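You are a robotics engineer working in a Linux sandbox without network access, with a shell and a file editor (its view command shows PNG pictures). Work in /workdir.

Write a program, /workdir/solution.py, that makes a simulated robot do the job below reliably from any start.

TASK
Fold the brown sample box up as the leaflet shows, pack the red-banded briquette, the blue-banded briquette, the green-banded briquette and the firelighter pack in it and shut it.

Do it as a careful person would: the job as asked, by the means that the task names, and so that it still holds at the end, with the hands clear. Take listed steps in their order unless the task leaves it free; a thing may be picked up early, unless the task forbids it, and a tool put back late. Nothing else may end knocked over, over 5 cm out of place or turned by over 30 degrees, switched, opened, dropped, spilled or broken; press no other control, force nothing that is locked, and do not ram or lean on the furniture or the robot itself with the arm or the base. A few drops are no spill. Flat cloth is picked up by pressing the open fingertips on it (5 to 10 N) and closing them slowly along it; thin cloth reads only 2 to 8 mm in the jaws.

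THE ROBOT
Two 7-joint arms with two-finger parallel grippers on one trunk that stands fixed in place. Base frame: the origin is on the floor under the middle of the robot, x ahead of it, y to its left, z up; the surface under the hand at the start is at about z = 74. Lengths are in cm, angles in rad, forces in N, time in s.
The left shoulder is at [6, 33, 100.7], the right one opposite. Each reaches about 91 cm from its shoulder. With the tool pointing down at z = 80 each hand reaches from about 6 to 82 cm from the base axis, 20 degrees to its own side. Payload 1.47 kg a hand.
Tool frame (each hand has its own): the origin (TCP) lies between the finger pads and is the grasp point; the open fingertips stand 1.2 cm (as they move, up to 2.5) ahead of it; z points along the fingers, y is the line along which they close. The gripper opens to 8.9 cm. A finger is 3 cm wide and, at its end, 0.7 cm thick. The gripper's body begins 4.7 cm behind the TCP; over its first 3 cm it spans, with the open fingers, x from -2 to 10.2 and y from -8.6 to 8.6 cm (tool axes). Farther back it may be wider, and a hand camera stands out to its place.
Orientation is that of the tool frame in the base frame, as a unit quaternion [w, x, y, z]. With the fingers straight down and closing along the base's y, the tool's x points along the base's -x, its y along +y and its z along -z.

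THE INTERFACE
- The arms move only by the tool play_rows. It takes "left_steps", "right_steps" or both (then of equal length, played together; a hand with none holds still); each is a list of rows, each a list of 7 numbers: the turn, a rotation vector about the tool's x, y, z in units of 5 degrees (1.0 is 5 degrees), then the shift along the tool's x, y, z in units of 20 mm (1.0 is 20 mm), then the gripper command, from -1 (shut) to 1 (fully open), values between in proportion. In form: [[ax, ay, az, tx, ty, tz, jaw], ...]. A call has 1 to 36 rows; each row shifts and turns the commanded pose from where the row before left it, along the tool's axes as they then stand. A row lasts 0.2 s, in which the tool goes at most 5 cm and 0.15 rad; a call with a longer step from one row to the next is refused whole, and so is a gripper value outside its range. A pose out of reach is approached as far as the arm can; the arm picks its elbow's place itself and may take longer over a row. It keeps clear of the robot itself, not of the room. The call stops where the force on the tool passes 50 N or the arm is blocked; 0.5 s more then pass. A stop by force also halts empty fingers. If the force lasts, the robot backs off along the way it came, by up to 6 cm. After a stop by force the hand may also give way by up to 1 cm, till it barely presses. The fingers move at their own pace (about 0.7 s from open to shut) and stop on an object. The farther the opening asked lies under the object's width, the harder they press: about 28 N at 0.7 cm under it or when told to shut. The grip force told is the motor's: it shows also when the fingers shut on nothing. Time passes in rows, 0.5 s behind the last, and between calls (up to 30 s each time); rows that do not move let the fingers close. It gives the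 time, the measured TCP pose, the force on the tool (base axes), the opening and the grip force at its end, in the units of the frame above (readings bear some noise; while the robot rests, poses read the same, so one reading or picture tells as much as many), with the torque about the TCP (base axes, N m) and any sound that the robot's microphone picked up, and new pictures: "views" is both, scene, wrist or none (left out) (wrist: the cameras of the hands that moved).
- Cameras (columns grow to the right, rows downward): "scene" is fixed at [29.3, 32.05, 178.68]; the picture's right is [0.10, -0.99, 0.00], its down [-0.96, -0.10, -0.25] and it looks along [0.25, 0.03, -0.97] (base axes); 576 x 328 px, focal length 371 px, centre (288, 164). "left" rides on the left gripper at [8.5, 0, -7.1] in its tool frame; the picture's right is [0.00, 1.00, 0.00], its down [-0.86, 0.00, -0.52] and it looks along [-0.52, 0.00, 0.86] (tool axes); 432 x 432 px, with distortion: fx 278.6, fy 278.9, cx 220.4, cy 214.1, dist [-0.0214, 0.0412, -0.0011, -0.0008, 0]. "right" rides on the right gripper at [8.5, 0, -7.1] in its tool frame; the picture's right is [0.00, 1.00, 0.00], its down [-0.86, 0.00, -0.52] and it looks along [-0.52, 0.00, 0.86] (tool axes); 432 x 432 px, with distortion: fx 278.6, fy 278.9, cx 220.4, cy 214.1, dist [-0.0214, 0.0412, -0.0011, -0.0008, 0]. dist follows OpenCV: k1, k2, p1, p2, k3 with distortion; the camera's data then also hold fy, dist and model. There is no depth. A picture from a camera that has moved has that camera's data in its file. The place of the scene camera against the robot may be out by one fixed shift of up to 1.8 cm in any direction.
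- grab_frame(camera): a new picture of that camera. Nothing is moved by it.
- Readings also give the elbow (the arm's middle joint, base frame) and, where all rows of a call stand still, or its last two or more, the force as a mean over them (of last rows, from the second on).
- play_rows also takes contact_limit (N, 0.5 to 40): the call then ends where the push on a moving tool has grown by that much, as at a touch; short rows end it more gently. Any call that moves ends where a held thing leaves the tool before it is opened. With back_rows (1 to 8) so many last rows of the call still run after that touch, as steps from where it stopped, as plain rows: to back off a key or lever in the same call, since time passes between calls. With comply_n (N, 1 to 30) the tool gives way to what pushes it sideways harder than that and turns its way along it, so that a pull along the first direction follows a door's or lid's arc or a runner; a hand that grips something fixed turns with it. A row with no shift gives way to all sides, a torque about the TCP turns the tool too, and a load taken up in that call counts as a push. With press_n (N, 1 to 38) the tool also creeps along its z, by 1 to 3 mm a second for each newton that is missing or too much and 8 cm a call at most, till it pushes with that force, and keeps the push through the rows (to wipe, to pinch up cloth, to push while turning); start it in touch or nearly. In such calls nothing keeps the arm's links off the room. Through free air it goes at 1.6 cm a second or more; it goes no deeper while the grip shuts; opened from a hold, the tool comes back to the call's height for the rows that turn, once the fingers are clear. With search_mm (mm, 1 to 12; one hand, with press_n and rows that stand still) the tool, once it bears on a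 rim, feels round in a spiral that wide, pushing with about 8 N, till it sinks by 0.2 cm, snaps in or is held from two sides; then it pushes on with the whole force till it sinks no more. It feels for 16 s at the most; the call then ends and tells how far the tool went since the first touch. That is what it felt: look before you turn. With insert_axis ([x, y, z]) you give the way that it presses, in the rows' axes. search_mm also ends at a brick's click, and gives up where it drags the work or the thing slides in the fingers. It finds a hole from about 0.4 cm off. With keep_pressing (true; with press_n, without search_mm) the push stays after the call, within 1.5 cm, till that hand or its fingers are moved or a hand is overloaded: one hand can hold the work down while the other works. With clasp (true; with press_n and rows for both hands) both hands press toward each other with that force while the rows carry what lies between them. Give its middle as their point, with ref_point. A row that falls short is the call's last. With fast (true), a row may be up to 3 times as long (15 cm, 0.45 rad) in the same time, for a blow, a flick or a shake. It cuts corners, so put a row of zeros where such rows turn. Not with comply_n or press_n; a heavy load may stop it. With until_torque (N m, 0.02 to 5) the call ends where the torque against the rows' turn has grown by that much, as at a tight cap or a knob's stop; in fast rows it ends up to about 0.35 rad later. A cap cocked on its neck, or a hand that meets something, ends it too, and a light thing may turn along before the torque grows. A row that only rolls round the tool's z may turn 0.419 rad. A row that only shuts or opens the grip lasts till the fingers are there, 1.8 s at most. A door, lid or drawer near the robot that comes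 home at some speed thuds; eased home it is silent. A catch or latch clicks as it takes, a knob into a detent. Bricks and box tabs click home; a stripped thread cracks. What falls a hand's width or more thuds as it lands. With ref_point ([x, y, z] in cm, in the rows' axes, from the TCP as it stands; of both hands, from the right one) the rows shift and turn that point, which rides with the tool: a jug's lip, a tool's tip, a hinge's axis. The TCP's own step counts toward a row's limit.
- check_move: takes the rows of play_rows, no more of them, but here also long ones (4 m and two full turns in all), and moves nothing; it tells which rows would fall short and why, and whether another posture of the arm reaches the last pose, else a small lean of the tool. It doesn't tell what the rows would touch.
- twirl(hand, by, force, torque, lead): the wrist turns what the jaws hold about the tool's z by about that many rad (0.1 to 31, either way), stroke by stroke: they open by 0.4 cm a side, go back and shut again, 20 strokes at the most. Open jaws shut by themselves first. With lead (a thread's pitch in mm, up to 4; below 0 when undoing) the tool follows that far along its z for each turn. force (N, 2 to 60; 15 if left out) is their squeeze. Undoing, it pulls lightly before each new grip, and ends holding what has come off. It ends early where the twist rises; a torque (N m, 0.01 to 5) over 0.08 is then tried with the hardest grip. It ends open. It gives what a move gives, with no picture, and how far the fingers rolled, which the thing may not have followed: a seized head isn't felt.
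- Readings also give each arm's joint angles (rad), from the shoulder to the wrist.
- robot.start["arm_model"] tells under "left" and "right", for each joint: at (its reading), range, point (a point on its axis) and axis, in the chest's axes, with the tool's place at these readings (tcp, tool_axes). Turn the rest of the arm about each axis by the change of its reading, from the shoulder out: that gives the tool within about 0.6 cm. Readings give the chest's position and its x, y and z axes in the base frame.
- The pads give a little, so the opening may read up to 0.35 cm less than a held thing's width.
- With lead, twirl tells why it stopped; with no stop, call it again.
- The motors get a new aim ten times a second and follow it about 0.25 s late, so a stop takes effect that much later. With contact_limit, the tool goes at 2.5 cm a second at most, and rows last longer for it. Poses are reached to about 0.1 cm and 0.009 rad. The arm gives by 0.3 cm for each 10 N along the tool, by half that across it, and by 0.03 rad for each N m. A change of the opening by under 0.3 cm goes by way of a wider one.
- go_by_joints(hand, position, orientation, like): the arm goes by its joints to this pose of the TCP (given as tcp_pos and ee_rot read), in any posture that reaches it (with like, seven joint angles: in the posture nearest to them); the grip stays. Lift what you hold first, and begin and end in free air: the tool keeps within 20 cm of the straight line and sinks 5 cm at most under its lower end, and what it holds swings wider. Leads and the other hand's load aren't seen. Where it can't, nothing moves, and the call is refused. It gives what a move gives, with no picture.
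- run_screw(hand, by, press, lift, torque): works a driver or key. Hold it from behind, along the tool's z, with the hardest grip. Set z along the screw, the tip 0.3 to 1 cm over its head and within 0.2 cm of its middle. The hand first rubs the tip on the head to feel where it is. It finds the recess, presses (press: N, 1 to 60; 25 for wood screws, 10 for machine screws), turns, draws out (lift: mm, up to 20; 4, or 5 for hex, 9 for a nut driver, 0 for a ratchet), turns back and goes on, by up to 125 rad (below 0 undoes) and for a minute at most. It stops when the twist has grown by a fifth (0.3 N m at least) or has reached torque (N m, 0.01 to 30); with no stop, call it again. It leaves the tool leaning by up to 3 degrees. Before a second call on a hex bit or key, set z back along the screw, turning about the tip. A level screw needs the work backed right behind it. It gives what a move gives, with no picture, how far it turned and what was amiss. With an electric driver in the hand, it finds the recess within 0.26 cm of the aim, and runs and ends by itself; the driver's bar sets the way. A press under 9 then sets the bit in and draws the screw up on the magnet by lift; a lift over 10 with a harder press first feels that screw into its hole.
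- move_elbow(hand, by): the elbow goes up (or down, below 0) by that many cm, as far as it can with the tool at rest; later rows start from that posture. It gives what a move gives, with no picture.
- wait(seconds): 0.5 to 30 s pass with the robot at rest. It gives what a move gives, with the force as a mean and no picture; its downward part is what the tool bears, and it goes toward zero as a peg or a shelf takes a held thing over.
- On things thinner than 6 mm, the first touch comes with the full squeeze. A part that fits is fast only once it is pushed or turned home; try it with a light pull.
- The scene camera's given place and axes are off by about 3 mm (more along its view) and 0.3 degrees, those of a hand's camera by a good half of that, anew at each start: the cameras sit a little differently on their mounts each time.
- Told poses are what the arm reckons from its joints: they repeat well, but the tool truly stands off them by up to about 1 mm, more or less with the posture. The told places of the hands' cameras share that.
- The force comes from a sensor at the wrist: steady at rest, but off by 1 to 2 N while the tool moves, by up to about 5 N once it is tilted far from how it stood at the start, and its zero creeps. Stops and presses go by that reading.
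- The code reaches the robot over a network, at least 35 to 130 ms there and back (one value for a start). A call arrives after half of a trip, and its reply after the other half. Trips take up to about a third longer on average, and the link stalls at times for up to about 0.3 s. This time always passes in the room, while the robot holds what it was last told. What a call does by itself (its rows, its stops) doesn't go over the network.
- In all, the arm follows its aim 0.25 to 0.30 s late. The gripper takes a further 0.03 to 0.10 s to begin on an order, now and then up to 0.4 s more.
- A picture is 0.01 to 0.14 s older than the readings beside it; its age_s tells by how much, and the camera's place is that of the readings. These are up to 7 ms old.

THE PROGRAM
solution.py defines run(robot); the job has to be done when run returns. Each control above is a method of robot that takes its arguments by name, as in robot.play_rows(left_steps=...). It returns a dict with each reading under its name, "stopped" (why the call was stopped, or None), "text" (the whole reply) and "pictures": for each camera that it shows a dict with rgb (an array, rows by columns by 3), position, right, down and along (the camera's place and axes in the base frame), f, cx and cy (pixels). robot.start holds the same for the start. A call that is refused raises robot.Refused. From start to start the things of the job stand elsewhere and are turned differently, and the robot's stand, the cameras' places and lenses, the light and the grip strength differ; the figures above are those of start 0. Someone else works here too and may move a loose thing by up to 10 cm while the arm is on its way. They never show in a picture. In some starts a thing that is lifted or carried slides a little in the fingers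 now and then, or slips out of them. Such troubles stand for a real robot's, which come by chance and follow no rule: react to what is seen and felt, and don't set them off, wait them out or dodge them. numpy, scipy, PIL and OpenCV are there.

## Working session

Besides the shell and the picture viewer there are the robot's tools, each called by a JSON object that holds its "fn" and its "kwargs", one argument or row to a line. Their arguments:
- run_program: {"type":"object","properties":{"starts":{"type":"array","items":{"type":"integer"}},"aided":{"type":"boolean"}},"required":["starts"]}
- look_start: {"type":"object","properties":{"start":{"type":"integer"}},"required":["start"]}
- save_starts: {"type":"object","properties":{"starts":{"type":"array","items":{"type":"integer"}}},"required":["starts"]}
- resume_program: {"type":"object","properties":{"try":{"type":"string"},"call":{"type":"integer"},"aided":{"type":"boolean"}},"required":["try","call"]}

Start 0 reads:
clock: 0.0
left_tcp_pos: [37.78, 51.84, 108.13]
left_ee_rot: [0.0, 0.0, 1.0, 0.0]
left_ft_force: [0.0, 0.0, 0.0]
left_moment: [0.0, 0.0, 0.0]
left_grip_width: 8.89
left_grip_force: 0.1
left_joint angles: [-1.082, -0.414, 0.435, 2.075, 0.171, 1.449, 2.44]
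left_elbow: [4.49, 25.41, 129.41]
right_tcp_pos: [45.98, 5.05, 97.76]
right_ee_rot: [0.0, -0.001, 1.0, 0.0]
right_ft_force: [0.0, 0.0, 0.0]
right_moment: [0.0, 0.0, 0.0]
right_grip_width: 8.89
right_grip_force: 0.1
right_joint angles: [0.688, 0.269, 0.082, 1.67, -0.023, 1.203, -2.367]
right_elbow: [15.71, -24.49, 127.49]
chest position: [-0.01, -0.01, 100.69]
chest axes: [[1.0, 0.0004, 0.0], [-0.0004, 1.0, 0.0], [0.0, 0.0, 1.0]]
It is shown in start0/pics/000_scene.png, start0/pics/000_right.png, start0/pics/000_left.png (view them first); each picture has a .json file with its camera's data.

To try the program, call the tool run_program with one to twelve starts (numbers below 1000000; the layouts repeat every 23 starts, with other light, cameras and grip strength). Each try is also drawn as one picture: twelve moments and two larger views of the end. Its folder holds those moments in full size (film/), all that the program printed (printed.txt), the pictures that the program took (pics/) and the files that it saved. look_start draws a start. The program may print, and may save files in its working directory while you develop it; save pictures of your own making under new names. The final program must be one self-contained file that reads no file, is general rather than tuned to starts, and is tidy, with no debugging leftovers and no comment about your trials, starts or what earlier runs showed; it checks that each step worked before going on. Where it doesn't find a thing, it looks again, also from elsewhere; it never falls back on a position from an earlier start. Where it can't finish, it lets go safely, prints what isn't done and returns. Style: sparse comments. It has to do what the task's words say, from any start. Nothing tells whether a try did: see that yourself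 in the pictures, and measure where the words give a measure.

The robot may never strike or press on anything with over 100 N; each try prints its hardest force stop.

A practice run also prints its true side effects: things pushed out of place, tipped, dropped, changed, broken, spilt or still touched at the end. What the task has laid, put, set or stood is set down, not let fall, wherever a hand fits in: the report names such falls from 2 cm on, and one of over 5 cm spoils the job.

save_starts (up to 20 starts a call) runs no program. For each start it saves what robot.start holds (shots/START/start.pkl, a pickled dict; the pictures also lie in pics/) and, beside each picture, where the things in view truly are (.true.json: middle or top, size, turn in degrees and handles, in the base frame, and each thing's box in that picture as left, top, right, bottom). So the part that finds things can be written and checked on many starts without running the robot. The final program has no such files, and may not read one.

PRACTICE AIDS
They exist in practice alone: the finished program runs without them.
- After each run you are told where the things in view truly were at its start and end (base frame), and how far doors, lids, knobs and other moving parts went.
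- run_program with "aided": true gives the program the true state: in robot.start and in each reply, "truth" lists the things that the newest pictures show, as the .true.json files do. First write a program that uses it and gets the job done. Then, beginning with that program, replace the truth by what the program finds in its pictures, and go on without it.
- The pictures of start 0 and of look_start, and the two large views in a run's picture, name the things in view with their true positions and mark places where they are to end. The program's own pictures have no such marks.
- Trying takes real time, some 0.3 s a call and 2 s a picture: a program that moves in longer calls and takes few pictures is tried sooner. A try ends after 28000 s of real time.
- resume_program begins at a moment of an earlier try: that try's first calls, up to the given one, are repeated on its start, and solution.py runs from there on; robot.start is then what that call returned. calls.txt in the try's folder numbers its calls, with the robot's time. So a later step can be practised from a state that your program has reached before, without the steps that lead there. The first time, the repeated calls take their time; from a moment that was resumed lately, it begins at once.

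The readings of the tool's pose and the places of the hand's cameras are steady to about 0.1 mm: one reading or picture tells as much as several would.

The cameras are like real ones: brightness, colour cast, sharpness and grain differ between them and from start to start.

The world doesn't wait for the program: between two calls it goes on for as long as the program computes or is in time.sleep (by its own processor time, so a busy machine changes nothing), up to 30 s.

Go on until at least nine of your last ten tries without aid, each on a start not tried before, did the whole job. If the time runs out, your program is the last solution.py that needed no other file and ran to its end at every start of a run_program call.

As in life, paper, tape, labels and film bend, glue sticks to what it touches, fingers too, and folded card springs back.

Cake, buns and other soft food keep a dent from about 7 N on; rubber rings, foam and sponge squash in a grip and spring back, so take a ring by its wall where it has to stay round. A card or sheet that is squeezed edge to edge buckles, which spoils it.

```bash
cd /workdir; ls -laR . | head -50; cat start0/pics/*.json; nproc; free -g; python3 -V
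```

```text
.:
total 16
drwxr-xr-x  4 agent agent 4096 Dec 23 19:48 .
drwxr-xr-x 22 root  root  4096 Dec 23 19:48 ..
drwxr-xr-x  2 agent agent 4096 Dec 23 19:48 pics
drwxr-xr-x  3 agent agent 4096 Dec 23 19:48 start0

./pics:
total 8
drwxr-xr-x 2 agent agent 4096 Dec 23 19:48 .
drwxr-xr-x 4 agent agent 4096 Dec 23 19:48 ..

./start0:
total 12
drwxr-xr-x 3 agent agent 4096 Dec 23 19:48 .
drwxr-xr-x 4 agent agent 4096 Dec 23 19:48 ..
drwxr-xr-x 2 agent agent 4096 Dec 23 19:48 pics

./start0/pics:
total 832
drwxr-xr-x 2 agent agent   4096 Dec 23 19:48 .
drwxr-xr-x 3 agent agent   4096 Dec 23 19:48 ..
-rw-r--r-- 1 agent agent    270 Jan  1  1970 000_left.json
-rw-r--r-- 1 agent agent 286501 Jan  1  1970 000_left.png
-rw-r--r-- 1 agent agent    272 Jan  1  1970 000_right.json
-rw-r--r-- 1 agent agent 275425 Jan  1  1970 000_right.png
-rw-r--r-- 1 agent agent    194 Jan  1  1970 000_scene.json
-rw-r--r-- 1 agent agent 262299 Jan  1  1970 000_scene.png
{"position": [29.29, 51.9, 115.16], "right": [-0.0018, 1.0, -0.0], "down": [0.8568, 0.0016, 0.5157], "along": [0.5157, 0.0009, -0.8567], "f": 278.6, "cx": 220.4, "cy": 214.1, "fy": 278.9, "dist": [-0.0214, 0.0412, -0.0011, -0.0008, 0], "model": "radial", "age_s": 0.092}{"position": [37.37, 5.04, 104.84], "right": [-0.0027, 1.0, 0.0004], "down": [0.8571, 0.0021, 0.5151], "along": [0.5151, 0.0018, -0.8572], "f": 278.6, "cx": 220.4, "cy": 214.1, "fy": 278.9, "dist": [-0.0214, 0.0412, -0.0011, -0.0008, 0], "model": "radial", "age_s": 0.098}{"position": [29.3, 32.05, 178.68], "right": [0.101, -0.9949, 0.0], "down": [-0.9626, -0.0977, -0.2526], "along": [0.2513, 0.0255, -0.9676], "f": 371.1, "cx": 288.0, "cy": 164.0, "age_s": 0.097}2
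               total        used        free      shared  buff/cache   available
Mem:               3           0           3           0           0           3
Swap:              0           0           0
Python 3.13.15
```

View /workdir/start0/pics/000_scene.png

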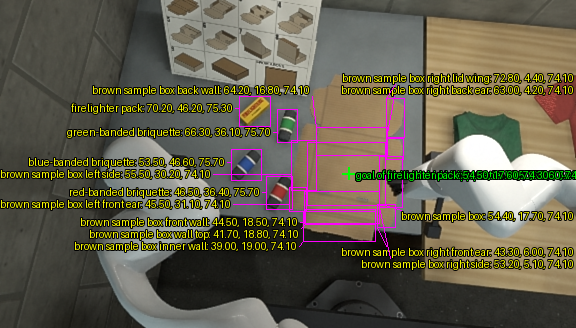

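View /workdir/start0/pics/000_right.png

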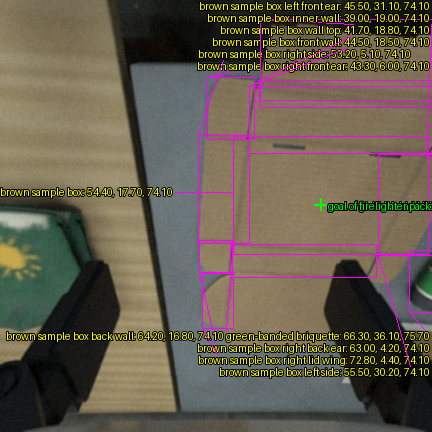

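View /workdir/start0/pics/000_left.png

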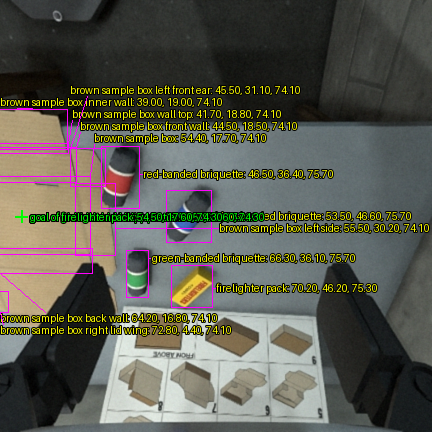

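{"fn": "save_starts", "kwargs": {
  "starts": [0,1,2,3,4,5,6,7,8,9,10,11,12,13,14,15,16,17,18,19]
}}

```text
shots/0: start.pkl, pics/000_scene.true.json, pics/000_right.true.json, pics/000_left.true.json
shots/1: start.pkl, pics/000_scene.true.json, pics/000_right.true.json, pics/000_left.true.json
shots/2: start.pkl, pics/000_scene.true.json, pics/000_right.true.json, pics/000_left.true.json
shots/3: start.pkl, pics/000_scene.true.json, pics/000_right.true.json, pics/000_left.true.json
shots/4: start.pkl, pics/000_scene.true.json, pics/000_right.true.json, pics/000_left.true.json
shots/5: start.pkl, pics/000_scene.true.json, pics/000_right.true.json, pics/000_left.true.json
shots/6: start.pkl, pics/000_scene.true.json, pics/000_right.true.json, pics/000_left.true.json
shots/7: start.pkl, pics/000_scene.true.json, pics/000_right.true.json, pics/000_left.true.json
shots/8: start.pkl, pics/000_scene.true.json, pics/000_right.true.json, pics/000_left.true.json
shots/9: start.pkl, pics/000_scene.true.json, pics/000_right.true.json, pics/000_left.true.json
shots/10: start.pkl, pics/000_scene.true.json, pics/000_right.true.json, pics/000_left.true.json
shots/11: start.pkl, pics/000_scene.true.json, pics/000_right.true.json, pics/000_left.true.json
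shots/12: start.pkl, pics/000_scene.true.json, pics/000_right.true.json, pics/000_left.true.json
shots/13: start.pkl, pics/000_scene.true.json, pics/000_right.true.json, pics/000_left.true.json
shots/14: start.pkl, pics/000_scene.true.json, pics/000_right.true.json, pics/000_left.true.json
shots/15: start.pkl, pics/000_scene.true.json, pics/000_right.true.json, pics/000_left.true.json
shots/16: start.pkl, pics/000_scene.true.json, pics/000_right.true.json, pics/000_left.true.json
shots/17: start.pkl, pics/000_scene.true.json, pics/000_right.true.json, pics/000_left.true.json
shots/18: start.pkl, pics/000_scene.true.json, pics/000_right.true.json, pics/000_left.true.json
shots/19: start.pkl, pics/000_scene.true.json, pics/000_right.true.json, pics/000_left.true.json
```

{"fn": "save_starts", "kwargs": {
  "starts": [20,21,22]
}}

```text
shots/20: start.pkl, pics/000_scene.true.json, pics/000_right.true.json, pics/000_left.true.json
shots/21: start.pkl, pics/000_scene.true.json, pics/000_right.true.json, pics/000_left.true.json
shots/22: start.pkl, pics/000_scene.true.json, pics/000_right.true.json, pics/000_left.true.json
```

```bash
cd /workdir; ls -la shots/0 shots/0/pics; cat shots/0/pics/000_scene.true.json; echo; python3 -c "
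import pickle
s=pickle.load(open('shots/0/start.pkl','rb'))
for k,v in s.items():
    if k=='pictures':
        for c,p in v.items(): print(c,{a:(b if a!='rgb' else b.shape) for a,b in p.items()})
    else: print(k,':',v)
"; pip list 2>/dev/null
```

```text
shots/0:
total 1664
drwxr-xr-x  3 agent agent    4096 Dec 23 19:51 .
drwxr-xr-x 25 agent agent    4096 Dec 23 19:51 ..
drwxr-xr-x  2 agent agent    4096 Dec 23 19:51 pics
-rw-r--r--  1 agent agent 1691383 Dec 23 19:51 start.pkl

shots/0/pics:
total 804
drwxr-xr-x 2 agent agent   4096 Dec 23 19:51 .
drwxr-xr-x 3 agent agent   4096 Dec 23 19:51 ..
-rw-r--r-- 1 agent agent    270 Jan  1  1970 000_left.json
-rw-r--r-- 1 agent agent 275234 Jan  1  1970 000_left.png
-rw-r--r-- 1 agent agent   3166 Jan  1  1970 000_left.true.json
-rw-r--r-- 1 agent agent    272 Jan  1  1970 000_right.json
-rw-r--r-- 1 agent agent 274098 Jan  1  1970 000_right.png
-rw-r--r-- 1 agent agent   3177 Jan  1  1970 000_right.true.json
-rw-r--r-- 1 agent agent    194 Jan  1  1970 000_scene.json
-rw-r--r-- 1 agent agent 237414 Jan  1  1970 000_scene.png
-rw-r--r-- 1 agent agent   3266 Jan  1  1970 000_scene.true.json
{"time_s": 0.0, "things": [{"name": "brown sample box", "centre": [54.4, 17.7, 74.1], "size": [20.3, 14.8, 0.3], "yaw": -95.0, "tilt": 0, "foot_top_z": [74.0, 74.3], "box": [307, 142, 385, 205]}, {"name": "red-banded briquette", "centre": [46.5, 36.4, 75.7], "size": [9.5, 3.5, 3.5], "yaw": -24.0, "tilt": 0, "foot_top_z": [74.0, 77.5], "box": [266, 176, 292, 209]}, {"name": "brown sample box inside", "top": [54.5, 17.6, 74.3], "size": [17.6, 11.1], "yaw": -95.0}, {"name": "blue-banded briquette", "centre": [53.5, 46.6, 75.7], "size": [9.5, 3.5, 3.5], "yaw": -35.0, "tilt": 0, "foot_top_z": [74.0, 77.5], "box": [231, 149, 261, 180]}, {"name":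 "green-banded briquette", "centre": [66.3, 36.1, 75.7], "size": [9.5, 3.5, 3.5], "yaw": -9.0, "tilt": 0, "foot_top_z": [74.0, 77.5], "box": [277, 109, 297, 142]}, {"name": "firelighter pack", "centre": [70.2, 46.2, 75.3], "size": [9.0, 3.6, 2.6], "yaw": -40.0, "tilt": 0, "foot_top_z": [74.0, 76.6], "box": [239, 96, 270, 126]}, {"name": "brown sample box right front ear", "centre": [43.3, 6.0, 74.1], "handles": [[41.1, 6.6, 74.1]], "moves": "turns", "axis": [0.09, 1.0, 0.0], "pivot": [46.2, 5.7, 74.1], "now": -0.0, "shut_open": [90.0, 0.0], "box": [377, 204, 395, 227]}, {"name": "brown sample box right side", "centre": [53.2, 5.1, 74.1], "moves": "turns", "axis": [-1.0, 0.09, 0.0], "pivot": [53.5, 7.5, 74.1], "now": 0.0, "shut_open": [90.0, 0.0], "box": [379, 156, 402, 207]}, {"name": "brown sample box front wall", "centre": [44.5, 18.5, 74.1], "moves": "turns", "axis": [0.09, 1.0, 0.0], "pivot": [47.0, 18.3, 74.1], "now": -0.0, "shut_open": [90.0, 0.0], "box": [304, 191, 379, 223]}, {"name": "brown sample box wall top", "centre": [41.7, 18.8, 74.1], "moves": "turns", "axis": [0.09, 1.0, 0.0], "pivot": [42.1, 18.8, 74.1], "now": -0.0, "shut_open": [90.0, 0.0], "box": [305, 209, 375, 224]}, {"name": "brown sample box inner wall", "centre": [39.0, 19.0, 74.1], "handles": [[37.4, 19.2, 74.1]], "moves": "turns", "axis": [0.09, 1.0, 0.0], "pivot": [41.4, 18.8, 74.1], "now": -0.0, "shut_open": [90.0, 0.0], "box": [303, 211, 375, 241]}, {"name": "brown sample box right back ear", "centre": [63.0, 4.2, 74.1], "handles": [[65.1, 4.5, 74.1]], "moves": "turns", "axis": [-0.09, -1.0, 0.0], "pivot": [60.3, 4.4, 74.1], "now": 0.0, "shut_open": [90.0, 0.0], "box": [386, 138, 403, 159]}, {"name": "brown sample box back wall", "centre": [64.2, 16.8, 74.1], "moves": "turns", "axis": [-0.09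, -1.0, 0.0], "pivot": [61.7, 17.0, 74.1], "now": -0.0, "shut_open": [90.0, 0.0], "box": [316, 127, 387, 155]}, {"name": "brown sample box left front ear", "centre": [45.5, 31.1, 74.1], "handles": [[43.2, 30.3, 74.1]], "moves": "turns", "axis": [0.09, 1.0, 0.0], "pivot": [48.5, 30.9, 74.1], "now": -0.0, "shut_open": [90.0, 0.0], "box": [289, 187, 306, 211]}, {"name": "brown sample box right lid wing", "centre": [72.8, 4.4, 74.1], "handles": [[73.8, 2.9, 74.1]], "moves": "turns", "axis": [-1.0, 0.09, 0.0], "pivot": [72.7, 6.3, 74.1], "now": 0.0, "shut_open": [90.0, 0.0], "box": [386, 98, 404, 137]}, {"name": "brown sample box left side", "centre": [55.5, 30.2, 74.1], "moves": "turns", "axis": [1.0, -0.09, 0.0], "pivot": [55.3, 27.8, 74.1], "now": 0.0, "shut_open": [90.0, 0.0], "box": [291, 140, 316, 190]}]}
stopped : None
text : clock: 0.0
left_tcp_pos: [37.78, 51.84, 108.13]
left_ee_rot: [0.0, 0.0, 1.0, 0.0]
left_ft_force: [0.0, 0.0, 0.0]
left_moment: [0.0, 0.0, 0.0]
left_grip_width: 8.89
left_grip_force: 0.1
left_joint angles: [-1.082, -0.414, 0.435, 2.075, 0.171, 1.449, 2.44]
left_elbow: [4.49, 25.41, 129.41]
right_tcp_pos: [45.98, 5.05, 97.76]
right_ee_rot: [0.0, -0.001, 1.0, 0.0]
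right_ft_force: [0.0, 0.0, 0.0]
right_moment: [0.0, 0.0, 0.0]
right_grip_width: 8.89
right_grip_force: 0.1
right_joint angles: [0.688, 0.269, 0.082, 1.67, -0.023, 1.203, -2.367]
right_elbow: [15.71, -24.49, 127.49]
chest position: [-0.01, -0.01, 100.69]
chest axes: [[1.0, 0.0004, 0.0], [-0.0004, 1.0, 0.0], [0.0, 0.0, 1.0]]
clock : 0.0
left_tcp_pos : [37.78, 51.84, 108.13]
left_ee_rot : [0.0, 0.0, 1.0, 0.0]
left_ft_force : [0.0, 0.0, 0.0]
left_moment : [0.0, 0.0, 0.0]
left_grip_width : 8.89
left_grip_force : 0.1
left_joint angles : [-1.082, -0.414, 0.435, 2.075, 0.171, 1.449, 2.44]
left_elbow : [4.49, 25.41, 129.41]
right_tcp_pos : [45.98, 5.05, 97.76]
right_ee_rot : [0.0, -0.001, 1.0, 0.0]
right_ft_force : [0.0, 0.0, 0.0]
right_moment : [0.0, 0.0, 0.0]
right_grip_width : 8.89
right_grip_force : 0.1
right_joint angles : [0.688, 0.269, 0.082, 1.67, -0.023, 1.203, -2.367]
right_elbow : [15.71, -24.49, 127.49]
chest position : [-0.01, -0.01, 100.69]
chest axes : [[1.0, 0.0004, 0.0], [-0.0004, 1.0, 0.0], [0.0, 0.0, 1.0]]
scene {'position': array([ 29.3 ,  32.05, 178.68]), 'right': array([ 0.101 , -0.9949,  0.    ]), 'down': array([-0.9626, -0.0977, -0.2526]), 'along': array([ 0.2513,  0.0255, -0.9676]), 'f': 371.1, 'cx': 288.0, 'cy': 164.0, 'age_s': 0.097, 'rgb': (328, 576, 3)}
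right {'position': array([ 37.37,   5.04, 104.84]), 'right': array([-2.7e-03,  1.0e+00,  4.0e-04]), 'down': array([0.8571, 0.0021, 0.5151]), 'along': array([ 0.5151,  0.0018, -0.8572]), 'f': 278.6, 'cx': 220.4, 'cy': 214.1, 'fy': 278.9, 'dist': array([-0.0214,  0.0412, -0.0011, -0.0008,  0.    ]), 'model': 'radial', 'age_s': 0.098, 'rgb': (432, 432, 3)}
left {'position': array([ 29.29,  51.9 , 115.16]), 'right': array([-0.0018,  1.    , -0.    ]), 'down': array([0.8568, 0.0016, 0.5157]), 'along': array([ 0.5157,  0.0009, -0.8567]), 'f': 278.6, 'cx': 220.4, 'cy': 214.1, 'fy': 278.9, 'dist': array([-0.0214,  0.0412, -0.0011, -0.0008,  0.    ]), 'model': 'radial', 'age_s': 0.092, 'rgb': (432, 432, 3)}
arm_model : {'left': {'at': [-1.08158, -0.41399, 0.43424, 2.07432, 0.17139, 1.44862, 2.44084], 'range': [[-3.05433, 3.05433], [-2.02458, 2.05949], [-3.05433, 3.05433], [-0.05236, 3.15905], [-3.05433, 3.05433], [-1.65806, 3.10669], [-3.05433, 3.05433]], 'point': [[6.0, 33.0, 0.0], [6.0, 33.0, 0.0], [0.46, 22.6, 26.83], [4.46, 25.41, 28.74], [32.0, 46.93, 32.13], [32.0, 46.93, 32.13], [37.8, 51.83, 22.43]], 'axis': [[0.0, 0.0, -1.0], [-0.8827, 0.4699, 0.0], [0.189, 0.3551, -0.9155], [-0.6198, 0.7663, 0.1692], [-0.7583, -0.6403, 0.1222], [-0.6451, 0.7641, 0.0], [0.0002, 0.0002, 1.0]], 'slides': [False, False, False, False, False, False, False], 'tcp': [37.8, 51.83, 7.45], 'tool_axes': [[-1.0, -0.0004, 0.0002], [-0.0004, 1.0, -0.0002], [-0.0002, -0.0002, -1.0]]}, 'right': {'at': [0.68836, 0.26948, 0.08203, 1.67063, -0.02286, 1.20288, -2.36719], 'range': [[-3.05433, 3.05433], [-2.02458, 2.05949], [-3.05433, 3.05433], [-0.05236, 3.15905], [-3.05433, 3.05433], [-1.65806, 3.10669], [-3.05433, 3.05433]], 'point': [[6.0, -33.0, 0.0], [6.0, -33.0, 0.0], [12.02, -28.04, 28.24], [15.65, -24.51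, 26.85], [40.57, -0.3, 21.75], [40.57, -0.3, 21.75], [45.99, 5.02, 12.04]], 'axis': [[0.0, 0.0, 1.0], [-0.6353, 0.7723, 0.0], [0.2056, 0.1691, 0.9639], [-0.6942, 0.7194, 0.0218], [0.6659, 0.6535, -0.36], [-0.7003, 0.7138, 0.0005], [-0.0006, 0.0, -1.0]], 'slides': [False, False, False, False, False, False, False], 'tcp': [45.98, 5.02, -2.94], 'tool_axes': [[-1.0, -0.0015, 0.0006], [-0.0015, 1.0, 0.0], [-0.0006, 0.0, -1.0]]}}
```

```bash
cd /workdir; mkdir -p tmp; python3 -c "
from PIL import Image
im=Image.open('shots/0/pics/000_scene.png'); im.resize((1728,984),Image.LANCZOS).save('tmp/a.png')
W=Image.new('RGB',(576*3,328*4))
for i in range(12):
    W.paste(Image.open(f'shots/{i}/pics/000_scene.png'),((i%3)*576,(i//3)*328))
W.save('tmp/b.png')
W=Image.new('RGB',(576*3,328*4))
for i in range(11):
    W.paste(Image.open(f'shots/{i+12}/pics/000_scene.png'),((i%3)*576,(i//3)*328))
W.save('tmp/c.png')
"
```

```text
(no output)
```

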